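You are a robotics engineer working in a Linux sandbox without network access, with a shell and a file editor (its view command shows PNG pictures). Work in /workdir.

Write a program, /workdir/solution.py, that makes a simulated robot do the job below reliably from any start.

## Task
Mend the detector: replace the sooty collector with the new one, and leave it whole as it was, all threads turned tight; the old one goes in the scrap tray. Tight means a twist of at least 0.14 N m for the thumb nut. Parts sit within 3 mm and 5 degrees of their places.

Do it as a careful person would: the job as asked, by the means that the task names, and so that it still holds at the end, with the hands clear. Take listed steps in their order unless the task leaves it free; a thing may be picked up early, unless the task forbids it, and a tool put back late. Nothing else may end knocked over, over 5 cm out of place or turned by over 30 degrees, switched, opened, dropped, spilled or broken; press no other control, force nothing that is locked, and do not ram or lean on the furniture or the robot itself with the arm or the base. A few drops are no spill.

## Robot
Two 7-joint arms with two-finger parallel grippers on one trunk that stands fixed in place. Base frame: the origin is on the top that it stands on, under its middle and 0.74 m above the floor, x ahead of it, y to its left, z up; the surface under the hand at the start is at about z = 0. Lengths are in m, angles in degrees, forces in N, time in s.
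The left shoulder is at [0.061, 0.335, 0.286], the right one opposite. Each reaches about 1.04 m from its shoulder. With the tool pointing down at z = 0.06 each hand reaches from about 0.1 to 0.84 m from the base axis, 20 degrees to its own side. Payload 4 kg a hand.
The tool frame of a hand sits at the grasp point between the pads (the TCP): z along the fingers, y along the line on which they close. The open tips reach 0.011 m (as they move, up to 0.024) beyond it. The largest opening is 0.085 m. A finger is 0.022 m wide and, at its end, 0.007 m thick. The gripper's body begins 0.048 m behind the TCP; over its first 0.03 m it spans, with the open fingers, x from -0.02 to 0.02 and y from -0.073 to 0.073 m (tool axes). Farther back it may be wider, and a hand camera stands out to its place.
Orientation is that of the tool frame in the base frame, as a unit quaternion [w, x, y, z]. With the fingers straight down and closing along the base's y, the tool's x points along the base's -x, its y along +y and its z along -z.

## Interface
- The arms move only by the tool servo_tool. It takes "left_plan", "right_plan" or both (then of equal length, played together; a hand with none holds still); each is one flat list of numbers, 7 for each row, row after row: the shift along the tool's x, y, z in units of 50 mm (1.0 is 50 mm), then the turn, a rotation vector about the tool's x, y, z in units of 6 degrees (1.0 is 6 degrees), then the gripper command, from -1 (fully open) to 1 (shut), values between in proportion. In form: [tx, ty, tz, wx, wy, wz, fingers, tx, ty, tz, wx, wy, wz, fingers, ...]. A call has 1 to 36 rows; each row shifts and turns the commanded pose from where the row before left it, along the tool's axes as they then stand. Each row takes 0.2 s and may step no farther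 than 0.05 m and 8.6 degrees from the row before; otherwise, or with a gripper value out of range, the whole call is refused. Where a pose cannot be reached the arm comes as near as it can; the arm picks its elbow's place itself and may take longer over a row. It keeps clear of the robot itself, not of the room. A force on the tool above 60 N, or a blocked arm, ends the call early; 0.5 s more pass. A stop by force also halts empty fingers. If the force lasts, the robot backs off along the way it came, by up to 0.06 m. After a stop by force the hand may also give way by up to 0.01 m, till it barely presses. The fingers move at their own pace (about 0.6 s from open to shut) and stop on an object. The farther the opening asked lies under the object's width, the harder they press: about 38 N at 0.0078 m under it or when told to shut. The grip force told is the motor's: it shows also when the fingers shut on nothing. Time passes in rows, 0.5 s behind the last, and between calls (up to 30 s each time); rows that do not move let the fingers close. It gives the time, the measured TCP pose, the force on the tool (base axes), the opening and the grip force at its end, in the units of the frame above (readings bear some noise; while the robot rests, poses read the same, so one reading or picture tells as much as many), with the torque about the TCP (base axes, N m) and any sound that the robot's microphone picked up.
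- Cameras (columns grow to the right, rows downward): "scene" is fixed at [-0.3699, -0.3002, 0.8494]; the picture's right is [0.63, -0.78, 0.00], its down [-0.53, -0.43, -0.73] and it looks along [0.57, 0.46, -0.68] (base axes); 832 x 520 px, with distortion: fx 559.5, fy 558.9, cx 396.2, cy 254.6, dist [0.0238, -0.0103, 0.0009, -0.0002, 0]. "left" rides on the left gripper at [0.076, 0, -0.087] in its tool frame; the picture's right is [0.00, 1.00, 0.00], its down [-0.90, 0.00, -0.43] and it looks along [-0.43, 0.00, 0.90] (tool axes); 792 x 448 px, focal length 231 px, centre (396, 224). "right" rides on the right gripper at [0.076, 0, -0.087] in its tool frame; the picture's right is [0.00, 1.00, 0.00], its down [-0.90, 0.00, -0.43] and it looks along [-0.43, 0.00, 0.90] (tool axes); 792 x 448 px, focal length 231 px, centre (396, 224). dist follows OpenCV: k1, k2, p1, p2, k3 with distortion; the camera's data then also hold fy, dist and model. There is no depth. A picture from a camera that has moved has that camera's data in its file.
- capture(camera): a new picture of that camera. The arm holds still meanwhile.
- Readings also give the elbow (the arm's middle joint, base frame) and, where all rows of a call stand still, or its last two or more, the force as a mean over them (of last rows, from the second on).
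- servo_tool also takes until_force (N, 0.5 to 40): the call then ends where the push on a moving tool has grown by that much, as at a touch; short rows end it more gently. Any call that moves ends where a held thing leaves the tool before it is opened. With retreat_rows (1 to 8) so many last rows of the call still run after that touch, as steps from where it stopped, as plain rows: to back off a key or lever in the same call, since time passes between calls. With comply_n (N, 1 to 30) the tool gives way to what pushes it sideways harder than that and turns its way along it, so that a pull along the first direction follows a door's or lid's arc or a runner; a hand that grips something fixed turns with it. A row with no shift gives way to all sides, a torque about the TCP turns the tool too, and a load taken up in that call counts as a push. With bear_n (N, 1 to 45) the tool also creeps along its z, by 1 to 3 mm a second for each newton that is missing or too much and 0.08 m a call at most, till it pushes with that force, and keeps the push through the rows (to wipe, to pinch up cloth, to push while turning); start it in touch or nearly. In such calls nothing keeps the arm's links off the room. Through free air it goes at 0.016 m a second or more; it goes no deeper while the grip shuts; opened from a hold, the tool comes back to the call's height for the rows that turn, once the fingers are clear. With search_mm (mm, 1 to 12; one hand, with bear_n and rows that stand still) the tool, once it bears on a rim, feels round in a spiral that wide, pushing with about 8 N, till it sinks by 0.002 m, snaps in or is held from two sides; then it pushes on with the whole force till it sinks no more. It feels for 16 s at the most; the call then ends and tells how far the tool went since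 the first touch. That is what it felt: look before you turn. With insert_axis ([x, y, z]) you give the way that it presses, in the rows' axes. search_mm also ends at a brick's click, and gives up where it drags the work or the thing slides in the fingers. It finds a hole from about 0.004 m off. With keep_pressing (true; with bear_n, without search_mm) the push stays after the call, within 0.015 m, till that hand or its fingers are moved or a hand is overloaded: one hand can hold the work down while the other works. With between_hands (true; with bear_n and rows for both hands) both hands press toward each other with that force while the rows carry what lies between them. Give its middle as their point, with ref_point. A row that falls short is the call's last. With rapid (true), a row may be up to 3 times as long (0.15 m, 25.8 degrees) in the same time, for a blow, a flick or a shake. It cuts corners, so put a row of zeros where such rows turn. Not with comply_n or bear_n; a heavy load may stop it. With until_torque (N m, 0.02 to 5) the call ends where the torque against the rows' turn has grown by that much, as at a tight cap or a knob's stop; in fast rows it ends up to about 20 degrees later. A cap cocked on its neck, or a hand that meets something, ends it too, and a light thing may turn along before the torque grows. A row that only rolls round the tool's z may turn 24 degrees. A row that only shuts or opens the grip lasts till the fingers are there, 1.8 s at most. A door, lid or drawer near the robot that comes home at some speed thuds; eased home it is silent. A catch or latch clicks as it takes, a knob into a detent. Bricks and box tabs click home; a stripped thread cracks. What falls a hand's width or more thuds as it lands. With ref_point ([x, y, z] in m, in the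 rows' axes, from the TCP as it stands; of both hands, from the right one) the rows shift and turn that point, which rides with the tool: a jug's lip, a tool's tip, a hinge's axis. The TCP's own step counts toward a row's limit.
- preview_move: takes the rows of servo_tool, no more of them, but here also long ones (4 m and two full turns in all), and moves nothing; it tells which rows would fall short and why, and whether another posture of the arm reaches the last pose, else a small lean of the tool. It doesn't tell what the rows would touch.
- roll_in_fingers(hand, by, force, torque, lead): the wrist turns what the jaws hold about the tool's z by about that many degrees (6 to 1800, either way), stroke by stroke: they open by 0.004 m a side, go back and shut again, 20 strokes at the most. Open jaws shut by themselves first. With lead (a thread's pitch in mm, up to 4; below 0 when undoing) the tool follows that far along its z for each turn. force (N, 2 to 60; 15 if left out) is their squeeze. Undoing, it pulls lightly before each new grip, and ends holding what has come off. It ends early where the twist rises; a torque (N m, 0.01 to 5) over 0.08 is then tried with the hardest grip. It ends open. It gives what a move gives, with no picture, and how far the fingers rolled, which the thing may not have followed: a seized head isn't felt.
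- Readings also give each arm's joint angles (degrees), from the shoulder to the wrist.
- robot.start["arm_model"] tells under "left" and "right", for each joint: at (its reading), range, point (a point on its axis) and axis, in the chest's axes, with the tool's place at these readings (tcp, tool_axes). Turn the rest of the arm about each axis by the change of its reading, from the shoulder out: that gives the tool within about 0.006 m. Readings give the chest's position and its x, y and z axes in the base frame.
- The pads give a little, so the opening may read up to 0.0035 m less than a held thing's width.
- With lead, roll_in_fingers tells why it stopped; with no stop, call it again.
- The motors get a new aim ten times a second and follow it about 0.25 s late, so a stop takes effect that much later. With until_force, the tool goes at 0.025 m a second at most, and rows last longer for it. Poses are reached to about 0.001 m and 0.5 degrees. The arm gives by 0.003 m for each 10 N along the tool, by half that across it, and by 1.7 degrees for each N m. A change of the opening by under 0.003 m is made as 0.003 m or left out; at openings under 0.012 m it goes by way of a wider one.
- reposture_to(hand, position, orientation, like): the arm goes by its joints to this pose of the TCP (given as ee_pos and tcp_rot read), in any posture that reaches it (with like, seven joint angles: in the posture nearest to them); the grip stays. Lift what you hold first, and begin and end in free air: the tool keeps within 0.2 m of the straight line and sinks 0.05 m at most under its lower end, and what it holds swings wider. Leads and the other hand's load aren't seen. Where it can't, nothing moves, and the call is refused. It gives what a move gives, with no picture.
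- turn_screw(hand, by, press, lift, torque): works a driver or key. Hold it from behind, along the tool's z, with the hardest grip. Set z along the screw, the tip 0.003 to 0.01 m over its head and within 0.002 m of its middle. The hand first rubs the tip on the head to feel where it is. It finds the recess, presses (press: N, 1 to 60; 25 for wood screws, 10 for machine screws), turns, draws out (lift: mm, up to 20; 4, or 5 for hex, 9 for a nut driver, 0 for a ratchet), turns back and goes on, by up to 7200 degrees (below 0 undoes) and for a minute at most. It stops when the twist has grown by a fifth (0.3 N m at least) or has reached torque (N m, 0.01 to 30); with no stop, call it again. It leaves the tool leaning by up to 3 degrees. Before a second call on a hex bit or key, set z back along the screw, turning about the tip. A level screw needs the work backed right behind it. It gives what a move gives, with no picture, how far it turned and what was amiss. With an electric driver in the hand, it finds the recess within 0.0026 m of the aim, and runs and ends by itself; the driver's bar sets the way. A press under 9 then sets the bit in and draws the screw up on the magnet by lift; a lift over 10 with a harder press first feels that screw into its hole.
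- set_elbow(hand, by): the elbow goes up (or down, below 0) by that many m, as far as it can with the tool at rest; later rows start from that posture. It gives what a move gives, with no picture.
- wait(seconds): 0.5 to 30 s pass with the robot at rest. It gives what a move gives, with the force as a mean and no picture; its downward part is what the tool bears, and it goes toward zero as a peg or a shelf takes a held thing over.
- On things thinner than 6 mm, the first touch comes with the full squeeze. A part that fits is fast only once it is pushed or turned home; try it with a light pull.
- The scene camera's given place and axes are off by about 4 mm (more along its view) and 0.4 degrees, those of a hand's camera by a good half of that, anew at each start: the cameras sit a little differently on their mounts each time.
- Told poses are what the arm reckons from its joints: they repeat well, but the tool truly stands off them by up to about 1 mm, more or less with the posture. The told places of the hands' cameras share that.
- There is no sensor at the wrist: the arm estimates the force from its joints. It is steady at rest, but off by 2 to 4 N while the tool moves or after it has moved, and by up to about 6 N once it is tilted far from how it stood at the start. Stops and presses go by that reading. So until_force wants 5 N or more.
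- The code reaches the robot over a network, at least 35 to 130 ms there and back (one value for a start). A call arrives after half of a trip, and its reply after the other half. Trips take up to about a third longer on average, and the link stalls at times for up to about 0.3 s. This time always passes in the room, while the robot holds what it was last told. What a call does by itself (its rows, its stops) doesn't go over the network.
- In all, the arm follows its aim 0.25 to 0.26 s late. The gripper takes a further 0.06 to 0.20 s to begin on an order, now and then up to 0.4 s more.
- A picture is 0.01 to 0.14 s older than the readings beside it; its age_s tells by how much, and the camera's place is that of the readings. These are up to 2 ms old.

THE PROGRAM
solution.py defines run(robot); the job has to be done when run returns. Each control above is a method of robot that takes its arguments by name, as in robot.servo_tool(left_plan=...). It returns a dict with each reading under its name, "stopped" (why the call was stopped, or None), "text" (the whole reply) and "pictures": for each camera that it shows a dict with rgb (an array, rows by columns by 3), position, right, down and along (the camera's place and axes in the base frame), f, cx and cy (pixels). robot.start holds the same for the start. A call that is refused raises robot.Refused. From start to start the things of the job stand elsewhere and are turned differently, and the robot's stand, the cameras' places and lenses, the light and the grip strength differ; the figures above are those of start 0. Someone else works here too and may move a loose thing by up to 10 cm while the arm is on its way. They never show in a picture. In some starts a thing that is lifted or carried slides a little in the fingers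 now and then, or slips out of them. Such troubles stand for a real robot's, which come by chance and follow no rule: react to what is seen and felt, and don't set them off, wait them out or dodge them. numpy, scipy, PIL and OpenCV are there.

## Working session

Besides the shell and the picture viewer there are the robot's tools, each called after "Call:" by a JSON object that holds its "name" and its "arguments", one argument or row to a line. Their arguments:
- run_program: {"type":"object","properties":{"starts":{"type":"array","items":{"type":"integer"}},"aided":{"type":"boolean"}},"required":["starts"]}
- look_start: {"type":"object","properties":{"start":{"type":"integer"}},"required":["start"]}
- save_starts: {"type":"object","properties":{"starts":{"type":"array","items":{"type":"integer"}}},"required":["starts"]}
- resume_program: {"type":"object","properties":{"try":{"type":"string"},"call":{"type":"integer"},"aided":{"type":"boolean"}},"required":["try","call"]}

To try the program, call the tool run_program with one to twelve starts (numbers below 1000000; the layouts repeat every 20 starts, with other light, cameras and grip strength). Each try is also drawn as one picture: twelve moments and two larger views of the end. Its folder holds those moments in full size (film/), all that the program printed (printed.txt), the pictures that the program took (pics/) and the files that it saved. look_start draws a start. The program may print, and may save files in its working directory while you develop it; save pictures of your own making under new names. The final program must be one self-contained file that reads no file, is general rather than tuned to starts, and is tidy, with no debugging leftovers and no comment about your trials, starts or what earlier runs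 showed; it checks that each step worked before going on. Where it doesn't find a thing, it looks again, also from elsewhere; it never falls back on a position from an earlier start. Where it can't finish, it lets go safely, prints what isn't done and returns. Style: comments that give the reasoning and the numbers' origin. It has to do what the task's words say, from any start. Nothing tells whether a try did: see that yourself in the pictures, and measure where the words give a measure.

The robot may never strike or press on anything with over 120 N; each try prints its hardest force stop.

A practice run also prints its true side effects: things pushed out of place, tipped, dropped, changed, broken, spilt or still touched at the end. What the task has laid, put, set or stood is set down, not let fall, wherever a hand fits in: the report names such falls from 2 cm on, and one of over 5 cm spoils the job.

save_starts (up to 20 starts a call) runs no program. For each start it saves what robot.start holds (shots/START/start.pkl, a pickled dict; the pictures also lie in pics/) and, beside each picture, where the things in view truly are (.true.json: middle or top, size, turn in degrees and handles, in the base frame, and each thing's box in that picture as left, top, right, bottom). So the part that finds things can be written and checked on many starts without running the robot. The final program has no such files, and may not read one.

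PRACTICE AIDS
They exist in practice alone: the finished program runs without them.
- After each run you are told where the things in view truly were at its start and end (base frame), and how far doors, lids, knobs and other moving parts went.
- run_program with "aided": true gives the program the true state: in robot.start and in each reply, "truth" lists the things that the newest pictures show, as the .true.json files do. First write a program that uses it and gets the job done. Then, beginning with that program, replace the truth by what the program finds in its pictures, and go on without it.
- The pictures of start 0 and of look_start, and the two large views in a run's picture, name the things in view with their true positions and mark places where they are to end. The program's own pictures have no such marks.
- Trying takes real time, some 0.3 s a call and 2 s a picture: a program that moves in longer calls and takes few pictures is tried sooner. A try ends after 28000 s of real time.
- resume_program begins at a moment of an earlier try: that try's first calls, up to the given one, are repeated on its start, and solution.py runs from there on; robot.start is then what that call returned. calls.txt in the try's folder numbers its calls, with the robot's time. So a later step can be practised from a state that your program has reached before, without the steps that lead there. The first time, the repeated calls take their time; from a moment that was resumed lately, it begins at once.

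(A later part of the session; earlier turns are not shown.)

Call:
{"name": "run_program", "arguments": {
  "starts": [1,2,3,4,5,6,7,8,9,10,18,19],
  "aided": true
}}

```text
start 1: the program ran to its end; ended at 20 s after 19 calls; force stops 0; side effects: none; picture: runs/016_start1/film.png
truly, at the start (base frame, m): new collector middle [0.115, 0.117, 0.022], turned -140.0 degrees; detector chimney middle [0.038, 0.135, 0.083], turned -90.0 degrees; clamp plate middle [0.038, 0.135, 0.085], turned -90.0 degrees; thumb nut middle [0.038, 0.185, 0.097], turned -90.0 degrees; thumb nut middle [0.038, 0.085, 0.097], turned -90.0 degrees; leaflet middle [0.309, 0.256, 0.133], turned -93.0 degrees
truly, at the end (base frame, m): new collector middle [0.115, 0.117, 0.022], turned -140.0 degrees; detector chimney middle [0.038, 0.135, 0.083], turned -90.0 degrees; clamp plate middle [0.038, 0.135, 0.085], turned -90.0 degrees; thumb nut middle [0.038, 0.185, 0.097], turned -90.0 degrees; thumb nut middle [0.038, 0.085, 0.097], turned -90.0 degrees; sooty collector middle [0.038, 0.135, 0.07], turned -90.0 degrees; leaflet middle [0.309, 0.256, 0.133], turned -93.0 degrees; scrap tray middle [0.018, -0.165, 0.013], turned -90.0 degrees
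go [0.3758 0.0148 0.33  ] err [ 0.  -0.2  0.1] 0.2 F [-1.0, -0.2, -0.2] t 1.3 
go [0.18 0.   0.33] err [-0.8 -0.4 -0.4] 0.2 F [-0.2, 0.1, -0.2] t 3.0 
go [0.038 0.135 0.25 ] err [ 0.4 -0.6  0.8] 0.1 F [-0.2, -0.4, 0.3] t 5.6 
0 every row is in reach
go [0.038 0.135 0.16 ] err [ 0.4 -0.3 -0.1] 0.2 F [-1.0, 0.2, -0.3] t 6.8 
-75.0 every row is in reach
go [0.038 0.135 0.16 ] err [ 0.8 -0.6  0.2] 0.0 F [-1.0, -0.2, 0.0] t 9.5 
-150.0 every row is in reach
go [0.038 0.135 0.16 ] err [ 0.8 -1.2  0. ] 0.1 F [-0.8, -0.2, 0.9] t 12.2 
go [0.038 0.135 0.16 ] err [ 0.6 -0.8 -0.5] 0.3 F [-0.6, -0.3, 0.0] t 15.8 
75.0 every row is in reach
go [0.038 0.135 0.16 ] err [ 0.6 -0.6 -0.3] 0.2 F [-0.6, -0.6, -0.2] t 19.4

start 2: the program ran to its end; ended at 19 s after 19 calls; force stops 0; side effects: none; picture: runs/016_start2/film.png
truly, at the start (base frame, m): new collector middle [0.182, -0.018, 0.022], turned 170.0 degrees; detector chimney middle [0.138, 0.135, 0.083], turned -90.0 degrees; clamp plate middle [0.138, 0.135, 0.085], turned -90.0 degrees; thumb nut middle [0.138, 0.185, 0.097], turned -90.0 degrees; thumb nut middle [0.138, 0.085, 0.097], turned -90.0 degrees; scrap tray top [0.118, -0.165, 0.004], turned -90.0 degrees; leaflet middle [0.337, 0.163, 0.133], turned -86.0 degrees
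truly, at the end (base frame, m): new collector middle [0.182, -0.018, 0.022], turned 170.0 degrees; detector chimney middle [0.138, 0.135, 0.083], turned -90.0 degrees; clamp plate middle [0.138, 0.135, 0.085], turned -90.0 degrees; thumb nut middle [0.138, 0.185, 0.097], turned -90.0 degrees; thumb nut middle [0.138, 0.085, 0.097], turned -90.0 degrees; sooty collector middle [0.138, 0.135, 0.07], turned -90.0 degrees; scrap tray top [0.118, -0.165, 0.004], turned -90.0 degrees; leaflet middle [0.337, 0.163, 0.133], turned -86.0 degrees; scrap tray middle [0.118, -0.165, 0.013], turned -90.0 degrees
go [0.3758 0.0138 0.3365] err [0. 0. 0.] 0.0 F [0.0, 0.0, 0.0] t 0.8 
go [0.18 0.   0.33] err [-0.2 -0.1 -0.4] 0.1 F [-0.7, -1.6, -1.4] t 2.5 
go [0.138 0.135 0.25 ] err [ 0.  -0.7  0.6] 0.0 F [-0.8, -1.2, -0.2] t 4.8 
0 every row is in reach
go [0.138 0.135 0.16 ] err [ 0.7 -0.2  0. ] 0.1 F [0.6, -0.6, -1.1] t 6.0 
-75.0 every row is in reach
go [0.138 0.135 0.16 ] err [ 0.1 -0.7  0.8] 0.2 F [-1.6, -3.0, -2.8] t 8.7 
-150.0 every row is in reach
go [0.138 0.135 0.16 ] err [0.2 0.  0. ] 0.3 F [0.0, -1.4, -0.1] t 12.1 
go [0.138 0.135 0.16 ] err [0.1 0.5 0.1] 0.3 F [1.0, -1.7, -1.8] t 15.5 
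75.0 every row is in reach
go [0.138 0.135 0.16 ] err [0.  0.  0.1] 0.2 F [0.1, -1.0, -2.3] t 19.1

start 3: the program ran to its end; ended at 21 s after 19 calls; force stops 0; side effects: none; picture: runs/016_start3/film.png
truly, at the start (base frame, m): new collector middle [0.258, -0.018, 0.022], turned 24.0 degrees; detector chimney middle [0.138, 0.135, 0.083], turned -90.0 degrees; clamp plate middle [0.138, 0.135, 0.085], turned -90.0 degrees; thumb nut middle [0.138, 0.185, 0.097], turned -90.0 degrees; thumb nut middle [0.138, 0.085, 0.097], turned -90.0 degrees; scrap tray top [0.118, -0.165, 0.004], turned -90.0 degrees; leaflet middle [0.377, 0.252, 0.133], turned -93.0 degrees
truly, at the end (base frame, m): new collector middle [0.258, -0.018, 0.022], turned 24.0 degrees; detector chimney middle [0.138, 0.135, 0.083], turned -90.0 degrees; clamp plate middle [0.138, 0.135, 0.085], turned -90.0 degrees; thumb nut middle [0.138, 0.185, 0.097], turned -90.0 degrees; thumb nut middle [0.138, 0.085, 0.097], turned -90.0 degrees; sooty collector middle [0.138, 0.135, 0.07], turned -90.0 degrees; scrap tray top [0.118, -0.165, 0.004], turned -90.0 degrees; leaflet middle [0.377, 0.252, 0.133], turned -93.0 degrees; scrap tray middle [0.118, -0.165, 0.013], turned -90.0 degrees
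go [0.4592 0.0259 0.3606] err [ 0.  -0.2  0. ] 0.1 F [0.0, 0.1, -0.1] t 0.8 
go [0.18 0.   0.33] err [ 0.3  0.5 -0.7] 0.1 F [1.7, 1.4, 1.3] t 3.5 
go [0.138 0.135 0.25 ] err [ 0.4 -1.1  0.5] 0.1 F [-1.0, 1.6, -0.7] t 5.9 
0 every row is in reach
go [0.138 0.135 0.16 ] err [ 0.6 -0.4  0.1] 0.0 F [0.0, 0.1, -0.7] t 7.2 
-75.0 every row is in reach
go [0.138 0.135 0.16 ] err [ 0.3 -0.5  0. ] 0.3 F [-0.9, 2.6, 0.6] t 10.7 
-150.0 every row is in reach
go [0.138 0.135 0.16 ] err [ 0.4 -0.2  0.1] 0.1 F [-0.4, 2.5, -1.5] t 13.5 
go [0.138 0.135 0.16 ] err [ 0.1  0.1 -0.3] 0.3 F [-1.0, 1.1, -1.2] t 16.9 
75.0 every row is in reach
go [0.138 0.135 0.16 ] err [ 0.4 -0.1 -0.6] 0.3 F [1.1, -1.1, -1.1] t 20.6

start 4: the program ran to its end; ended at 19 s after 19 calls; force stops 0; side effects: none; picture: runs/016_start4/film.png
truly, at the start (base frame, m): new collector middle [0.281, 0.146, 0.022], turned -114.0 degrees; detector chimney middle [0.138, 0.135, 0.083], turned -90.0 degrees; clamp plate middle [0.138, 0.135, 0.085], turned -90.0 degrees; thumb nut middle [0.138, 0.185, 0.097], turned -90.0 degrees; thumb nut middle [0.138, 0.085, 0.097], turned -90.0 degrees; scrap tray top [0.184, -0.045, 0.004], turned 11.0 degrees; leaflet middle [0.441, 0.111, 0.133], turned -96.0 degrees; scrap tray middle [0.184, -0.045, 0.013], turned 11.0 degrees
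truly, at the end (base frame, m): new collector middle [0.281, 0.146, 0.022], turned -114.0 degrees; detector chimney middle [0.138, 0.135, 0.083], turned -90.0 degrees; clamp plate middle [0.138, 0.135, 0.085], turned -90.0 degrees; thumb nut middle [0.138, 0.185, 0.097], turned -90.0 degrees; thumb nut middle [0.138, 0.085, 0.097], turned -90.0 degrees; sooty collector middle [0.138, 0.135, 0.07], turned -90.0 degrees; scrap tray top [0.184, -0.045, 0.004], turned 11.0 degrees; scrap tray middle [0.184, -0.045, 0.013], turned 11.0 degrees; leaflet middle [0.441, 0.111, 0.133], turned -96.0 degrees
go [0.3761 0.0123 0.367 ] err [0. 0. 0.] 0.2 F [-0.1, 0.4, 0.2] t 0.8 
go [0.18 0.   0.33] err [-0.1 -0.2 -0.1] 0.3 F [1.0, 0.8, 1.4] t 2.5 
go [0.138 0.135 0.25 ] err [ 0.4 -0.9  0.4] 0.2 F [-0.1, -0.1, 0.5] t 4.8 
0 every row is in reach
go [0.138 0.135 0.16 ] err [-0.1 -0.3  0.3] 0.2 F [0.6, 0.2, 0.7] t 6.7 
-75.0 every row is in reach
go [0.138 0.135 0.16 ] err [ 0.   0.2 -0.2] 0.2 F [0.4, -1.1, 1.0] t 9.4 
-150.0 every row is in reach
go [0.138 0.135 0.16 ] err [ 0.  -0.1  0.6] 0.2 F [0.2, 0.4, 0.3] t 12.1 
go [0.138 0.135 0.16 ] err [-0.1  0.   0.3] 0.4 F [0.0, -0.2, 0.4] t 15.5 
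75.0 every row is in reach
go [0.138 0.135 0.16 ] err [0.2 0.1 0.3] 0.2 F [-0.3, -1.3, 0.4] t 19.1

start 5: the program ran to its end; ended at 18 s after 19 calls; force stops 0; side effects: none; picture: runs/016_start5/film.png
truly, at the start (base frame, m): new collector middle [0.056, -0.145, 0.022], turned 26.0 degrees; detector chimney middle [0.138, 0.085, 0.083], turned -90.0 degrees; clamp plate middle [0.138, 0.085, 0.085], turned -90.0 degrees; thumb nut middle [0.138, 0.135, 0.097], turned -90.0 degrees; thumb nut middle [0.138, 0.035, 0.097], turned -90.0 degrees; scrap tray top [0.184, -0.058, 0.004], turned -179.0 degrees; leaflet middle [0.456, 0.03, 0.133], turned -100.0 degrees
truly, at the end (base frame, m): new collector middle [0.056, -0.145, 0.022], turned 26.0 degrees; detector chimney middle [0.138, 0.085, 0.083], turned -90.0 degrees; clamp plate middle [0.138, 0.085, 0.085], turned -90.0 degrees; thumb nut middle [0.138, 0.135, 0.097], turned -90.0 degrees; thumb nut middle [0.138, 0.035, 0.097], turned -90.0 degrees; sooty collector middle [0.138, 0.085, 0.07], turned -90.0 degrees; scrap tray top [0.184, -0.058, 0.004], turned -179.0 degrees; scrap tray middle [0.184, -0.058, 0.013], turned -179.0 degrees; leaflet middle [0.456, 0.03, 0.133], turned -100.0 degrees
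go [ 0.4572 -0.0504  0.3714] err [0. 0. 0.] 0.2 F [0.0, 0.1, 0.0] t 0.8 
go [0.18 0.   0.33] err [-0.3 -0.2  0.7] 0.1 F [0.0, 0.1, -0.3] t 2.9 
go [0.138 0.085 0.25 ] err [-0.4 -0.2  0.4] 0.3 F [-0.5, -0.3, 1.0] t 4.4 
0 every row is in reach
go [0.138 0.085 0.16 ] err [-0.9 -0.7 -0.2] 0.0 F [-0.3, 0.8, 1.8] t 5.5 
-75.0 every row is in reach
go [0.138 0.085 0.16 ] err [-0.3 -0.2  0.4] 0.3 F [-0.5, 0.1, 0.4] t 8.3 
-150.0 every row is in reach
go [0.138 0.085 0.16 ] err [0.2 0.  0.4] 0.2 F [-0.5, 1.2, 1.3] t 11.1 
go [0.138 0.085 0.16 ] err [-0.1  0.1  0.7] 0.2 F [-1.3, 0.4, 0.9] t 14.5 
75.0 every row is in reach
go [0.138 0.085 0.16 ] err [ 0.2 -0.1 -0.4] 0.3 F [0.4, 0.0, 0.6] t 18.2

start 6: the program ran to its end; ended at 19 s after 19 calls; force stops 0; side effects: none; picture: runs/016_start6/film.png
truly, at the start (base frame, m): new collector middle [0.091, -0.031, 0.022], turned -75.0 degrees; detector chimney middle [0.138, 0.135, 0.083], turned -90.0 degrees; clamp plate middle [0.138, 0.135, 0.085], turned -90.0 degrees; thumb nut middle [0.138, 0.185, 0.097], turned -90.0 degrees; thumb nut middle [0.138, 0.085, 0.097], turned -90.0 degrees; scrap tray top [0.118, -0.165, 0.004], turned -90.0 degrees; leaflet middle [0.304, 0.086, 0.133], turned -86.0 degrees
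truly, at the end (base frame, m): new collector middle [0.091, -0.031, 0.022], turned -75.0 degrees; detector chimney middle [0.138, 0.135, 0.083], turned -90.0 degrees; clamp plate middle [0.138, 0.135, 0.085], turned -90.0 degrees; thumb nut middle [0.138, 0.185, 0.097], turned -90.0 degrees; thumb nut middle [0.138, 0.085, 0.097], turned -90.0 degrees; sooty collector middle [0.138, 0.135, 0.07], turned -90.0 degrees; scrap tray top [0.118, -0.165, 0.004], turned -90.0 degrees; leaflet middle [0.304, 0.086, 0.133], turned -86.0 degrees; scrap tray middle [0.118, -0.165, 0.013], turned -90.0 degrees
go [0.3768 0.0014 0.3441] err [0. 0. 0.] 0.0 F [0.1, 0.0, -0.1] t 0.8 
go [0.18 0.   0.33] err [-0.9  0.1  0. ] 0.2 F [-0.4, -1.7, -2.1] t 2.5 
go [0.138 0.135 0.25 ] err [ 0.6 -0.5  0.2] 0.0 F [-0.5, -0.5, -0.6] t 4.7 
0 every row is in reach
go [0.138 0.135 0.16 ] err [ 0.2 -0.2  0.8] 0.0 F [-0.6, -0.3, -1.4] t 5.7 
-75.0 every row is in reach
go [0.138 0.135 0.16 ] err [ 0.6 -0.1 -0.5] 0.3 F [0.6, -0.1, 0.7] t 9.1 
-150.0 every row is in reach
go [0.138 0.135 0.16 ] err [-0.3  0.3 -0.3] 0.5 F [-1.2, -0.3, -0.4] t 11.8 
go [0.138 0.135 0.16 ] err [ 0.6  0.2 -0.2] 0.4 F [-1.0, -1.6, -0.8] t 15.2 
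75.0 every row is in reach
go [0.138 0.135 0.16 ] err [ 0.2  0.1 -0.4] 0.3 F [-1.4, 0.4, -2.1] t 18.8

start 7: the program ran to its end; ended at 20 s after 19 calls; force stops 0; side effects: none; picture: runs/016_start7/film.png
truly, at the start (base frame, m): new collector middle [0.017, 0.235, 0.022], turned -124.0 degrees; detector chimney middle [0.138, 0.135, 0.083], turned -90.0 degrees; clamp plate middle [0.138, 0.135, 0.085], turned -90.0 degrees; thumb nut middle [0.138, 0.185, 0.097], turned -90.0 degrees; thumb nut middle [0.138, 0.085, 0.097], turned -90.0 degrees; scrap tray top [0.118, -0.165, 0.004], turned -90.0 degrees; leaflet middle [0.372, 0.019, 0.133], turned -84.0 degrees
truly, at the end (base frame, m): new collector middle [0.017, 0.235, 0.022], turned -124.0 degrees; detector chimney middle [0.138, 0.135, 0.083], turned -90.0 degrees; clamp plate middle [0.138, 0.135, 0.085], turned -90.0 degrees; thumb nut middle [0.138, 0.185, 0.097], turned -90.0 degrees; thumb nut middle [0.138, 0.085, 0.097], turned -90.0 degrees; sooty collector middle [0.138, 0.135, 0.07], turned -90.0 degrees; scrap tray top [0.118, -0.165, 0.004], turned -90.0 degrees; leaflet middle [0.372, 0.019, 0.133], turned -84.0 degrees; scrap tray middle [0.118, -0.165, 0.013], turned -90.0 degrees
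go [0.3728 0.0506 0.33  ] err [-0.2 -0.1  0.1] 0.0 F [0.5, 0.9, -0.2] t 0.8 
go [0.18 0.   0.33] err [-1.   0.4  0. ] 0.4 F [1.3, -0.2, -0.8] t 2.4 
go [0.138 0.135 0.25 ] err [0.3 0.2 0.6] 0.0 F [-0.1, 1.2, -0.1] t 5.0 
0 every row is in reach
go [0.138 0.135 0.16 ] err [0.3 0.4 0.4] 0.1 F [1.2, 2.5, -0.6] t 6.1 
-75.0 every row is in reach
go [0.138 0.135 0.16 ] err [-0.6  0.5  0.5] 0.2 F [1.2, -0.7, -1.6] t 9.7 
-150.0 every row is in reach
go [0.138 0.135 0.16 ] err [-0.1  0.8  0.4] 0.1 F [1.2, 1.1, -1.8] t 12.9 
go [0.138 0.135 0.16 ] err [0.2 0.3 0.2] 0.3 F [1.6, 0.6, -1.4] t 16.4 
75.0 every row is in reach
go [0.138 0.135 0.16 ] err [-0.6  0.6  0.1] 0.3 F [0.6, 2.1, -1.2] t 20.2

start 8: the program ran to its end; ended at 20 s after 19 calls; force stops 0; side effects: none; picture: runs/016_start8/film.png
truly, at the start (base frame, m): new collector middle [0.231, 0.239, 0.022], turned 154.0 degrees; detector chimney middle [0.138, 0.135, 0.083], turned -90.0 degrees; clamp plate middle [0.138, 0.135, 0.085], turned -90.0 degrees; thumb nut middle [0.138, 0.185, 0.097], turned -90.0 degrees; thumb nut middle [0.138, 0.085, 0.097], turned -90.0 degrees; scrap tray top [0.118, -0.165, 0.004], turned -90.0 degrees; leaflet middle [0.442, 0.056, 0.133], turned -105.0 degrees
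truly, at the end (base frame, m): new collector middle [0.231, 0.239, 0.022], turned 154.0 degrees; detector chimney middle [0.138, 0.135, 0.083], turned -90.0 degrees; clamp plate middle [0.138, 0.135, 0.085], turned -90.0 degrees; thumb nut middle [0.138, 0.185, 0.097], turned -90.0 degrees; thumb nut middle [0.138, 0.085, 0.097], turned -90.0 degrees; sooty collector middle [0.138, 0.135, 0.07], turned -90.0 degrees; scrap tray top [0.118, -0.165, 0.004], turned -90.0 degrees; leaflet middle [0.442, 0.056, 0.133], turned -105.0 degrees; scrap tray middle [0.118, -0.165, 0.013], turned -90.0 degrees
go [0.3737 0.0389 0.33  ] err [-0.1  0.4  0.3] 0.3 F [0.9, 0.0, -1.2] t 0.8 
go [0.18 0.   0.33] err [ 0.2 -0.1  0. ] 0.2 F [0.8, -0.6, -1.2] t 2.6 
go [0.138 0.135 0.25 ] err [0.3 0.  0.2] 0.3 F [0.1, 1.1, -0.1] t 5.0 
0 every row is in reach
go [0.138 0.135 0.16 ] err [-0.2 -0.5  0.5] 0.3 F [1.9, -0.1, -0.8] t 6.3 
-75.0 every row is in reach
go [0.138 0.135 0.16 ] err [-0.2 -0.2  0.3] 0.3 F [1.1, 0.0, 0.6] t 9.1 
-150.0 every row is in reach
go [0.138 0.135 0.16 ] err [0.1 1.  0.2] 0.3 F [0.2, -0.2, -1.5] t 12.7 
go [0.138 0.135 0.16 ] err [1.  0.8 0.6] 0.3 F [0.9, 0.6, -1.1] t 16.2 
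75.0 every row is in reach
go [0.138 0.135 0.16 ] err [ 0.2  0.7 -0.1] 0.3 F [1.1, 1.1, -1.4] t 19.9

start 9: the program ran to its end; ended at 20 s after 19 calls; force stops 0; side effects: none; picture: runs/016_start9/film.png
truly, at the start (base frame, m): new collector middle [0.145, 0.011, 0.022], turned 163.0 degrees; detector chimney middle [0.138, 0.135, 0.083], turned -90.0 degrees; clamp plate middle [0.138, 0.135, 0.085], turned -90.0 degrees; thumb nut middle [0.138, 0.185, 0.097], turned -90.0 degrees; thumb nut middle [0.138, 0.085, 0.097], turned -90.0 degrees; scrap tray top [0.118, -0.165, 0.004], turned -90.0 degrees; leaflet middle [0.45, 0.164, 0.133], turned -81.0 degrees
truly, at the end (base frame, m): new collector middle [0.145, 0.011, 0.022], turned 163.0 degrees; detector chimney middle [0.138, 0.135, 0.083], turned -90.0 degrees; clamp plate middle [0.138, 0.135, 0.085], turned -90.0 degrees; thumb nut middle [0.138, 0.185, 0.097], turned -90.0 degrees; thumb nut middle [0.138, 0.085, 0.097], turned -90.0 degrees; sooty collector middle [0.138, 0.135, 0.07], turned -90.0 degrees; scrap tray top [0.118, -0.165, 0.004], turned -90.0 degrees; leaflet middle [0.45, 0.164, 0.133], turned -81.0 degrees; scrap tray middle [0.118, -0.165, 0.013], turned -90.0 degrees
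go [0.4571 0.047  0.3624] err [ 0.1 -0.2  0. ] 0.1 F [-0.3, -0.2, 0.0] t 0.8 
go [0.18 0.   0.33] err [ 0.6  0.8 -0.1] 0.1 F [-0.9, 2.6, -0.2] t 3.5 
go [0.138 0.135 0.25 ] err [0.1 0.6 0.4] 0.1 F [-0.9, 1.0, -0.4] t 5.9 
0 every row is in reach
go [0.138 0.135 0.16 ] err [0.5 0.1 0.9] 0.1 F [-1.2, 0.5, 2.9] t 6.9 
-75.0 every row is in reach
go [0.138 0.135 0.16 ] err [-0.4  0.2  0.6] 0.1 F [-0.8, 1.0, 0.6] t 10.4 
-150.0 every row is in reach
go [0.138 0.135 0.16 ] err [0.  0.4 0.1] 0.3 F [-0.4, 2.0, 0.6] t 13.1 
go [0.138 0.135 0.16 ] err [0.2 0.8 0.7] 0.2 F [-0.8, 2.1, 0.9] t 16.6 
75.0 every row is in reach
go [0.138 0.135 0.16 ] err [0.1 0.2 0.5] 0.2 F [-0.9, 1.1, 2.1] t 20.3

start 10: the program ran to its end; ended at 21 s after 19 calls; force stops 0; side effects: none; picture: runs/016_start10/film.png
truly, at the start (base frame, m): new collector middle [0.045, -0.105, 0.022], turned 128.0 degrees; detector chimney middle [0.138, 0.185, 0.083], turned -90.0 degrees; clamp plate middle [0.138, 0.185, 0.085], turned -90.0 degrees; thumb nut middle [0.138, 0.235, 0.097], turned -90.0 degrees; thumb nut middle [0.138, 0.135, 0.097], turned -90.0 degrees; scrap tray top [0.181, -0.021, 0.004], turned -95.0 degrees; leaflet middle [0.42, 0.073, 0.133], turned -87.0 degrees; scrap tray middle [0.181, -0.021, 0.013], turned -95.0 degrees
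truly, at the end (base frame, m): new collector middle [0.045, -0.105, 0.022], turned 128.0 degrees; detector chimney middle [0.138, 0.185, 0.083], turned -90.0 degrees; clamp plate middle [0.138, 0.185, 0.085], turned -90.0 degrees; thumb nut middle [0.138, 0.235, 0.097], turned -90.0 degrees; thumb nut middle [0.138, 0.135, 0.097], turned -90.0 degrees; sooty collector middle [0.138, 0.185, 0.07], turned -90.0 degrees; scrap tray top [0.181, -0.021, 0.004], turned -95.0 degrees; scrap tray middle [0.181, -0.021, 0.013], turned -95.0 degrees; leaflet middle [0.42, 0.073, 0.133], turned -87.0 degrees
go [0.3753 0.0241 0.33  ] err [-0.2 -0.6  0.7] 0.0 F [-0.9, 0.8, -0.1] t 1.0 
go [0.18 0.   0.33] err [-0.6  0.4  0.2] 0.2 F [1.5, 0.8, 0.6] t 2.8 
go [0.138 0.185 0.25 ] err [0.4 0.3 0.4] 0.1 F [-0.3, -1.0, 0.3] t 5.5 
0 every row is in reach
go [0.138 0.185 0.16 ] err [ 0.2  1.  -0.7] 0.2 F [0.0, 1.6, 1.7] t 7.3 
-75.0 every row is in reach
go [0.138 0.185 0.16 ] err [ 0.3  0.6 -0.6] 0.3 F [1.3, 1.0, -0.6] t 10.1 
-150.0 every row is in reach
go [0.138 0.185 0.16 ] err [-0.2  0.9  0.2] 0.3 F [0.2, 1.6, -0.3] t 13.7 
go [0.138 0.185 0.16 ] err [ 0.1  0.6 -0.1] 0.3 F [1.0, 2.0, -1.2] t 17.2 
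75.0 every row is in reach
go [0.138 0.185 0.16 ] err [-0.3  0.6  0.2] 0.2 F [0.3, 1.1, 0.4] t 20.9

start 18: the program ran to its end; ended at 19 s after 19 calls; force stops 0; side effects: none; picture: runs/016_start18/film.png
truly, at the start (base frame, m): new collector middle [0.087, 0.068, 0.022], turned 124.0 degrees; detector chimney middle [0.138, 0.135, 0.083], turned -90.0 degrees; clamp plate middle [0.138, 0.135, 0.085], turned -90.0 degrees; thumb nut middle [0.138, 0.185, 0.097], turned -90.0 degrees; thumb nut middle [0.138, 0.085, 0.097], turned -90.0 degrees; scrap tray top [0.118, -0.165, 0.004], turned -90.0 degrees; leaflet middle [0.426, 0.1, 0.133], turned -84.0 degrees; scrap tray middle [0.118, -0.165, 0.013], turned -90.0 degrees
truly, at the end (base frame, m): new collector middle [0.087, 0.068, 0.022], turned 124.0 degrees; detector chimney middle [0.138, 0.135, 0.083], turned -90.0 degrees; clamp plate middle [0.138, 0.135, 0.085], turned -90.0 degrees; thumb nut middle [0.138, 0.185, 0.097], turned -90.0 degrees; thumb nut middle [0.138, 0.085, 0.097], turned -90.0 degrees; sooty collector middle [0.138, 0.135, 0.07], turned -90.0 degrees; scrap tray top [0.118, -0.165, 0.004], turned -90.0 degrees; leaflet middle [0.426, 0.1, 0.133], turned -84.0 degrees; scrap tray middle [0.118, -0.165, 0.013], turned -90.0 degrees
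go [0.3753 0.0283 0.33  ] err [-0.2 -0.4  0. ] 0.1 F [-1.1, 0.1, -1.6] t 1.0 
go [0.18 0.   0.33] err [-0.3 -0.6  0. ] 0.1 F [-0.3, 0.0, -0.2] t 2.7 
go [0.138 0.135 0.25 ] err [ 0.2 -0.4 -0.1] 0.0 F [-1.5, -0.6, -0.7] t 5.0 
0 every row is in reach
go [0.138 0.135 0.16 ] err [ 0.8 -0.2  0. ] 0.1 F [-1.5, -0.7, -0.7] t 6.0 
-75.0 every row is in reach
go [0.138 0.135 0.16 ] err [ 0.4 -0.6 -0.2] 0.3 F [-0.5, -0.5, -1.1] t 8.7 
-150.0 every row is in reach
go [0.138 0.135 0.16 ] err [ 0.4 -0.4  0.2] 0.2 F [-2.5, -0.2, -0.3] t 11.4 
go [0.138 0.135 0.16 ] err [ 0.3 -0.1  0.1] 0.3 F [-2.1, -0.4, -0.3] t 14.8 
75.0 every row is in reach
go [0.138 0.135 0.16 ] err [ 0.2 -0.6 -0.1] 0.3 F [-1.3, 0.0, -0.8] t 19.2

start 19: the program ran to its end; ended at 21 s after 19 calls; force stops 0; side effects: none; picture: runs/016_start19/film.png
truly, at the start (base frame, m): new collector middle [0.148, 0.03, 0.022], turned 59.0 degrees; detector chimney middle [0.062, -0.135, 0.083], turned 90.0 degrees; clamp plate middle [0.062, -0.135, 0.085], turned 90.0 degrees; thumb nut middle [0.062, -0.185, 0.097], turned 90.0 degrees; thumb nut middle [0.062, -0.085, 0.097], turned 90.0 degrees; sooty collector middle [0.062, -0.135, 0.07], turned 90.0 degrees; scrap tray top [0.082, 0.165, 0.004], turned 90.0 degrees
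truly, at the end (base frame, m): new collector middle [0.148, 0.03, 0.022], turned 59.0 degrees; detector chimney middle [0.062, -0.135, 0.083], turned 90.0 degrees; clamp plate middle [0.062, -0.135, 0.085], turned 90.0 degrees; thumb nut middle [0.062, -0.185, 0.097], turned 90.0 degrees; thumb nut middle [0.062, -0.085, 0.097], turned 90.0 degrees; sooty collector middle [0.062, -0.135, 0.07], turned 90.0 degrees; scrap tray top [0.082, 0.165, 0.004], turned 90.0 degrees; leaflet middle [-0.239, -0.089, 0.133], turned 93.0 degrees; scrap tray middle [0.082, 0.165, 0.013], turned 90.0 degrees
go [ 0.4551 -0.0647  0.4011] err [0.  0.1 0. ] 0.0 F [0.2, 0.2, -0.2] t 1.3 
go [0.18 0.   0.33] err [-0.2  0.1  0.2] 0.1 F [0.0, 0.1, 0.6] t 3.5 
go [ 0.062 -0.135  0.25 ] err [ 0.9  0.4 -0.2] 0.0 F [-0.4, -0.5, 1.3] t 6.1 
0 every row is in reach
go [ 0.062 -0.135  0.16 ] err [ 0.2  0.  -0.3] 0.0 F [0.7, -1.1, 0.6] t 7.9 
75.0 every row is in reach
go [ 0.062 -0.135  0.16 ] err [ 0.2 -0.4  0.1] 0.3 F [-0.1, 0.2, -0.4] t 10.6 
150.0 every row is in reach
go [ 0.062 -0.135  0.16 ] err [-0.5 -0.1 -0.1] 0.1 F [0.3, -1.4, -1.0] t 13.3 
go [ 0.062 -0.135  0.16 ] err [ 0.   0.1 -0.4] 0.3 F [0.0, 0.1, -0.8] t 16.8 
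-75.0 every row is in reach
go [ 0.062 -0.135  0.16 ] err [ 0.3  0.2 -0.2] 0.5 F [0.9, 0.4, 1.0] t 20.5
```

```bash
cd /workdir; ls -lt --time-style=full-iso runs | head -14
```

```text
total 108
drwxr-xr-x 4 agent agent 4096 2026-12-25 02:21:58.175858228 +0000 016_start2
drwxr-xr-x 4 agent agent 4096 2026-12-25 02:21:57.775858209 +0000 016_start7
drwxr-xr-x 4 agent agent 4096 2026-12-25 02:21:57.531858197 +0000 016_start4
drwxr-xr-x 4 agent agent 4096 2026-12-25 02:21:55.139858083 +0000 016_start6
drwxr-xr-x 4 agent agent 4096 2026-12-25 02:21:41.719857441 +0000 016_start19
drwxr-xr-x 4 agent agent 4096 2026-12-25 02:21:41.243857418 +0000 016_start8
drwxr-xr-x 4 agent agent 4096 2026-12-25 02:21:40.255857371 +0000 016_start3
drwxr-xr-x 4 agent agent 4096 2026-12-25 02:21:37.947857261 +0000 016_start5
drwxr-xr-x 4 agent agent 4096 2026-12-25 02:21:16.331856228 +0000 016_start9
drwxr-xr-x 4 agent agent 4096 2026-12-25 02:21:14.207856126 +0000 016_start10
drwxr-xr-x 4 agent agent 4096 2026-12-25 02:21:14.071856119 +0000 016_start1
drwxr-xr-x 4 agent agent 4096 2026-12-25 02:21:12.319856036 +0000 016_start18
drwxr-xr-x 4 agent agent 4096 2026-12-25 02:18:53.799849414 +0000 015_start0
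```

```bash
cd /workdir; ls runs/016_start1/pics | grep png | tr '\n' ' '; python - <<'EOF'
import cv2,glob,numpy as np
ims=[]
for s in (1,2,3,4,5,6,7,8,9,10,18,19):
    f=sorted(glob.glob(f'/workdir/runs/016_start{s}/pics/003_*.png'))[0]
    im=cv2.imread(f)[:330,130:660].copy(); cv2.putText(im,str(s),(3,14),0,0.5,(0,255,255),1); ims.append(im)
cv2.imwrite('/tmp/a.png',np.vstack([np.hstack(ims[i:i+3]) for i in range(0,12,3)]))
EOF
```

```text
000_left.png 000_right.png 000_scene.png 003_right.png 004_scene.png 005_right.png 009_right.png 013_right.png 016_right.png 021_right.png 
```

View /tmp/a.png

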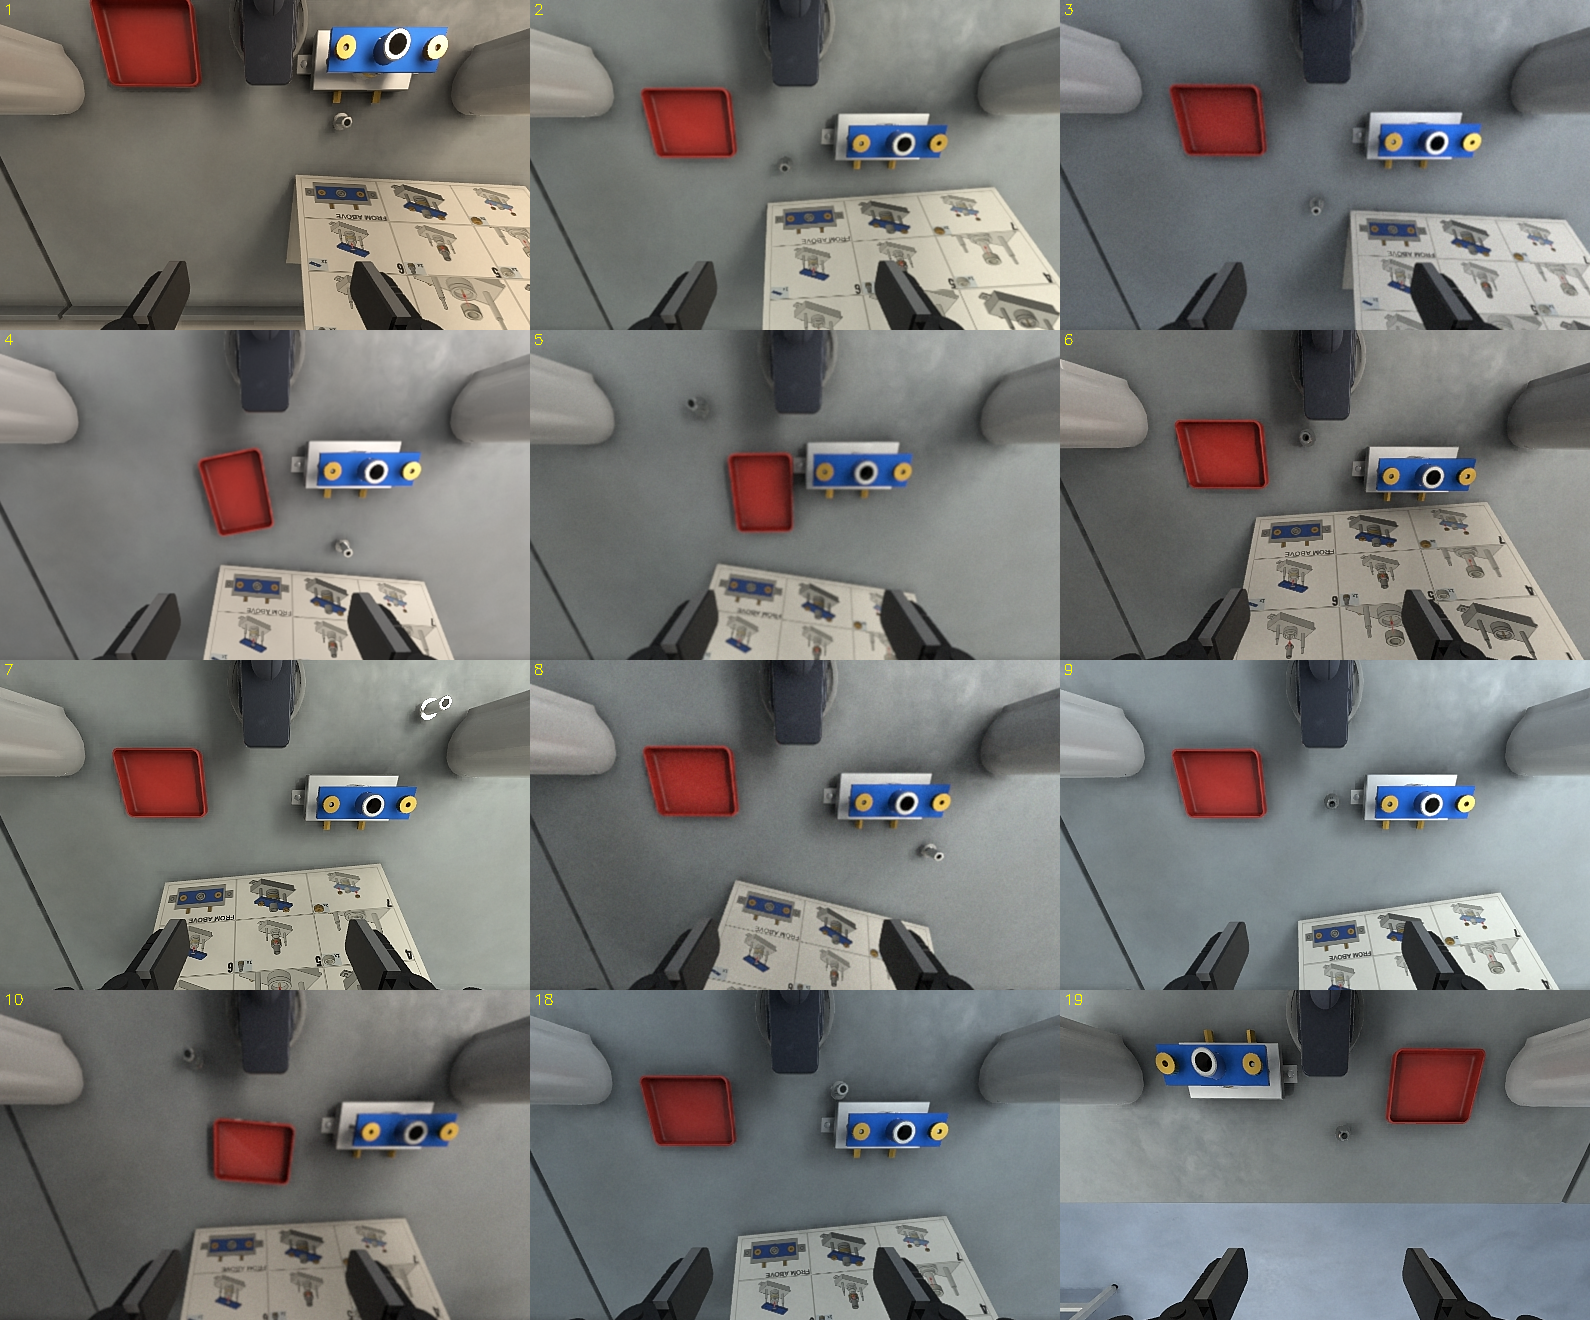

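```bash
cd /workdir; python - <<'EOF'
import cv2,glob,numpy as np
ims=[]
for s in (5,10,18,1):
    for f in sorted(glob.glob(f'/workdir/runs/016_start{s}/pics/*.png'))[-4:]:
        im=cv2.imread(f)[:330,186:606].copy(); cv2.putText(im,str(s),(3,14),0,0.5,(0,255,255),1); ims.append(im)
cv2.imwrite('/tmp/a.png',np.vstack([np.hstack(ims[i:i+4]) for i in range(0,16,4)]))
EOF
```

```text
(no output)
```

View /tmp/a.png

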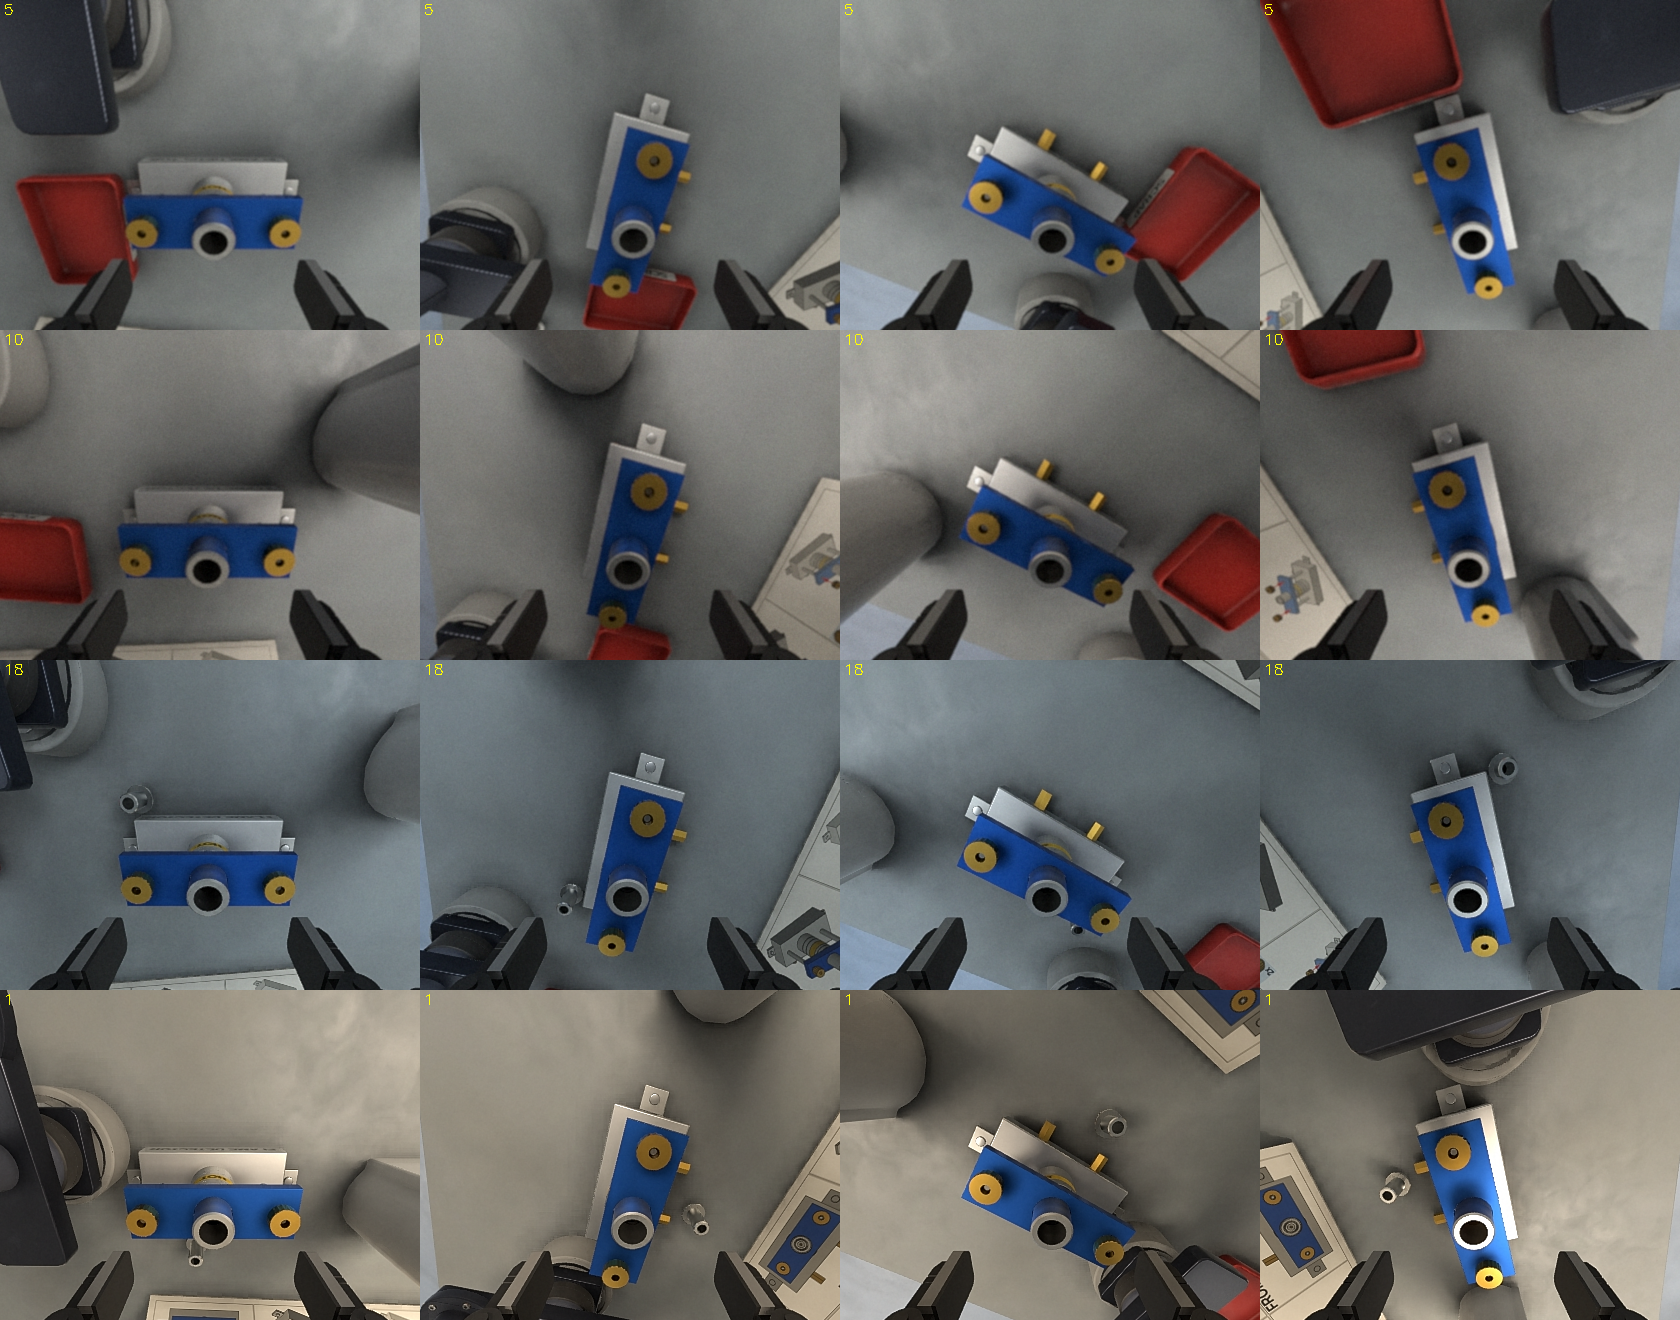

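```bash
mkdir -p /workdir/src && cd /workdir && cat > dev/util.py <<'EOF'
import glob,json,os,re,cv2,numpy as np
def load(f):
    d=json.load(open(f[:-4]+'.json')); d['rgb']=cv2.imread(f)[:,:,::-1].copy(); d['file']=f; return d
def pics(run,hand=True):
    fs=sorted(glob.glob(f'/workdir/runs/{run}/pics/*.png'),key=lambda f:int(os.path.basename(f).split('_')[0]))
    return [load(f) for f in fs if 'scene' not in f and not os.path.basename(f).startswith('000')]
DET={s:(0.138,0.135) for s in range(20)}
DET.update({1:(0.038,0.135),15:(0.038,0.135),5:(0.138,0.085),13:(0.138,0.085),10:(0.138,0.185),16:(0.138,0.185),19:(0.062,-0.135)})
NEW=dict(enumerate([(.115,.047),(.115,.117),(.182,-.018),(.258,-.018),(.281,.146),(.056,-.145),(.091,-.031),(.017,.235),(.231,.239),(.145,.011),(.045,-.105),(.271,.095),(.066,.241),(.084,.199),(.174,.26),(.162,.089),(.158,-.009),(.261,.187),(.087,.068),(.148,.03)]))
LEAF={0:(0.392,0.1,-102),1:(0.309,0.256,-93),2:(0.337,0.163,-86),3:(0.377,0.252,-93),4:(0.441,0.111,-96),5:(0.456,0.03,-100),6:(0.304,0.086,-86),7:(0.372,0.019,-84),8:(0.442,0.056,-105),9:(0.45,0.164,-81),10:(0.42,0.073,-87),11:(0.455,0.137,-94),12:(0.464,0.118,-101),13:(0.446,0.186,-84),14:(0.343,0.192,-91),15:(0.346,0.171,-107),16:(0.359,0.214,-101),17:(0.456,0.194,-104),18:(0.426,0.1,-84),19:(-0.239,-0.089,93)}
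def grid(ims,cols,out='/tmp/a.png'):
    ims=list(ims)
    while len(ims)%cols: ims.append(ims[0]*0)
    cv2.imwrite(out,np.vstack([np.hstack(ims[i:i+cols]) for i in range(0,len(ims),cols)]))
EOF
cat > dev/v1.py <<'EOF'
import sys; sys.path.insert(0,'/workdir/dev')
from util import *
from scipy.spatial.transform import Rotation
from scipy.optimize import least_squares
from scipy import ndimage as ndi
class View:
    def __init__(s,pic,fix=np.zeros(6)):
        rgb=pic['rgb'].astype(np.float32); s.rgb=rgb
        s.ch={'grey':rgb.mean(2),'brass':rgb[...,0]+rgb[...,1]-2*rgb[...,2]}
        s.p0=np.array(pic['position']); s.R0=Rotation.from_matrix(np.array([pic['right'],pic['down'],pic['along']]).T).as_matrix()
        s.f=pic['f']; s.c=np.array([pic['cx'],pic['cy']]); s.fix=fix
    def project(s,P,fix=None):
        fix=s.fix if fix is None else fix
        q=(P-s.p0-s.R0@fix[:3])@(s.R0@Rotation.from_rotvec(fix[3:]).as_matrix())
        return q[...,:2]/q[...,2:]*s.f+s.c
    def sample(s,ch,P):
        uv=s.project(P).astype(np.float32)
        return cv2.remap(s.ch[ch],uv[...,0],uv[...,1],cv2.INTER_CUBIC,borderMode=cv2.BORDER_REPLICATE)
def circle(n=48):
    a=np.arange(n)*2*np.pi/n; return np.stack([np.cos(a),np.sin(a),0*a],1)
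def edges(v,ch,P,N,pol,reach):
    t=np.arange(-reach-0.0005,reach+0.00051,0.0001)
    prof=v.sample(ch,P[:,None]+t[None,:,None]*N[:,None])
    g=ndi.gaussian_filter1d(prof,3,axis=1,order=1,mode='nearest')*10
    g=g*pol if pol else abs(g)
    g=g[:,5:-5]; t=t[5:-5]; k=g.argmax(1); ok=(k>0)&(k<len(t)-1)
    Q=P+t[k][:,None]*N
    uv=v.project(Q); tan=v.project(Q+1e-4*np.cross([0,0,1],N))-uv
    n=np.stack([tan[:,1],-tan[:,0]],1); n/=np.linalg.norm(n,axis=1)[:,None]
    s=g.max(1)*ok
    return uv,n,np.clip(s/max(np.percentile(s,60),1e-3),0,1)
if __name__=='__main__':
  U=circle()
  for s in (1,2,3,4,5,6,7,8,9,10,18,19):
    V=[View(p) for p in pics(f'016_start{s}')[-4:]]
    c=np.array([*DET[s],0])
    # params: fix(6), nut1 xy, nut2 xy, chimney xy, radii(4), chimney dz
    x0=np.r_[np.zeros(6),c[:2]+[0,.05],c[:2]-[0,.05],c[:2],.0108,.003,.014,.010,0]
    def model(x):
        out=[]
        for k in (6,8):
            for r,pol in ((x[12],-1),(x[13],1)): out.append(('brass',np.r_[x[k:k+2],.104]+r*U,pol,r))
        for r,pol in ((x[14],-1),(x[15],1)): out.append(('grey',np.r_[x[10:12],.116+x[16]]+r*U,pol,r))
        return out
    x=x0.copy()
    for reach in (.005,.003,.0015,.001,.001):
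        for v in V: v.fix=x[:6]
        obs=[[edges(v,ch,P,U,pol,min(reach,.0025) if r<.004 else reach) for ch,P,pol,r in model(x)] for v in V]
        def res(x):
            M=model(x); R=[]
            for v,o in zip(V,obs):
                for (ch,P,pol,r),(uv,n,w) in zip(M,o): R.append(w*((v.project(P,x[:6])-uv)*n).sum(1))
            return np.concatenate(R+[x[:3]/.003,x[3:6]/.005,[(np.linalg.norm(x[6:8]-x[8:10])-.1)/.00005],(x[12:]-x0[12:])/(.0005 if reach<.002 else .00002)])
        r=least_squares(res,x,loss='soft_l1',f_scale=0.3,x_scale=0.001); x=r.x
    print(s,'dt',np.round(x[:3]*1e3,1),'dr',np.round(np.degrees(x[3:6]),2),'err',np.round((x[6:12]-x0[6:12])*1e3,1),'r',np.round(x[12:]*1e3,2),'rms',np.round(np.median(abs(r.fun)),2))
EOF
time python dev/v1.py
```

```text
1 dt [-1.3  0.2  0.3] dr [-0.06 -0.22 -0.03] err [ 0.1  1.1 -0.3  1.1 -0.1  1.2] r [ 1.072e+01  3.110e+00  1.376e+01  9.280e+00 -1.000e-02] rms 0.21
2 dt [-0.4  0.2 -2.3] dr [0.02 0.32 0.08] err [1.2 0.5 1.4 0.5 1.2 0.5] r [10.75  2.71 14.09  9.08  0.07] rms 0.26
3 dt [-1.3 -0.9  2.6] dr [-0.4   0.07  0.04] err [1.1 0.1 0.6 0.1 1.  0.2] r [10.74  2.75 13.86  9.02  0.29] rms 0.27
4 dt [ 1.3 -0.3  5.5] dr [-0.15  0.16  0.02] err [-0.2  1.7 -0.1  1.7 -0.1  1.8] r [10.77  2.81 14.12  9.08  0.04] rms 0.28
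5 dt [-1.2  1.7  0.4] dr [ 0.19 -0.07 -0.  ] err [1.3 0.1 1.3 0.1 1.2 0.2] r [10.82  2.68 14.27  8.89  0.58] rms 0.26
6 dt [ 0.7  0.  -6.8] dr [ 0.08 -0.1  -0.05] err [2.1 0.2 1.7 0.2 1.9 0.2] r [10.74  3.01 13.93  9.29  0.23] rms 0.21
7 dt [-0.5  0.5 -3.6] dr [-0.03  0.02  0.01] err [0.9 1.  0.6 1.  0.8 1. ] r [10.68  3.23 14.08  9.35 -0.04] rms 0.16
8 dt [-1.5  1.3 -1.1] dr [ 0.13 -0.09 -0.02] err [ 0.6 -1.   0.1 -1.   0.4 -1. ] r [10.76  2.81 14.05  9.09  0.29] rms 0.21
9 dt [ 0.6 -0.9 -5.9] dr [-0.08  0.14  0.05] err [-2.2  0.5 -2.   0.5 -2.1  0.4] r [10.71  3.05 14.11  9.29  0.08] rms 0.17
10 dt [0.8 1.2 0.6] dr [-0.13  0.18  0.05] err [-0.3  0.6 -0.6  0.6 -0.5  0.8] r [10.82  2.62 14.01  8.91  0.59] rms 0.29
18 dt [ 1.6  3.6 -0.2] dr [0.63 0.14 0.23] err [ 0.   1.2 -0.3  1.2 -0.2  1. ] r [10.73  2.92 14.04  9.28  0.24] rms 0.3
19 dt [-0.2  0.8 -3.8] dr [0.02 0.35 0.06] err [-0.2 -0.3 -0.4 -0.3 -0.3 -0.3] r [10.69  3.19 14.06  9.35 -0.07] rms 0.16
real	0m7.433s
user	0m13.378s
sys	0m0.221s
```

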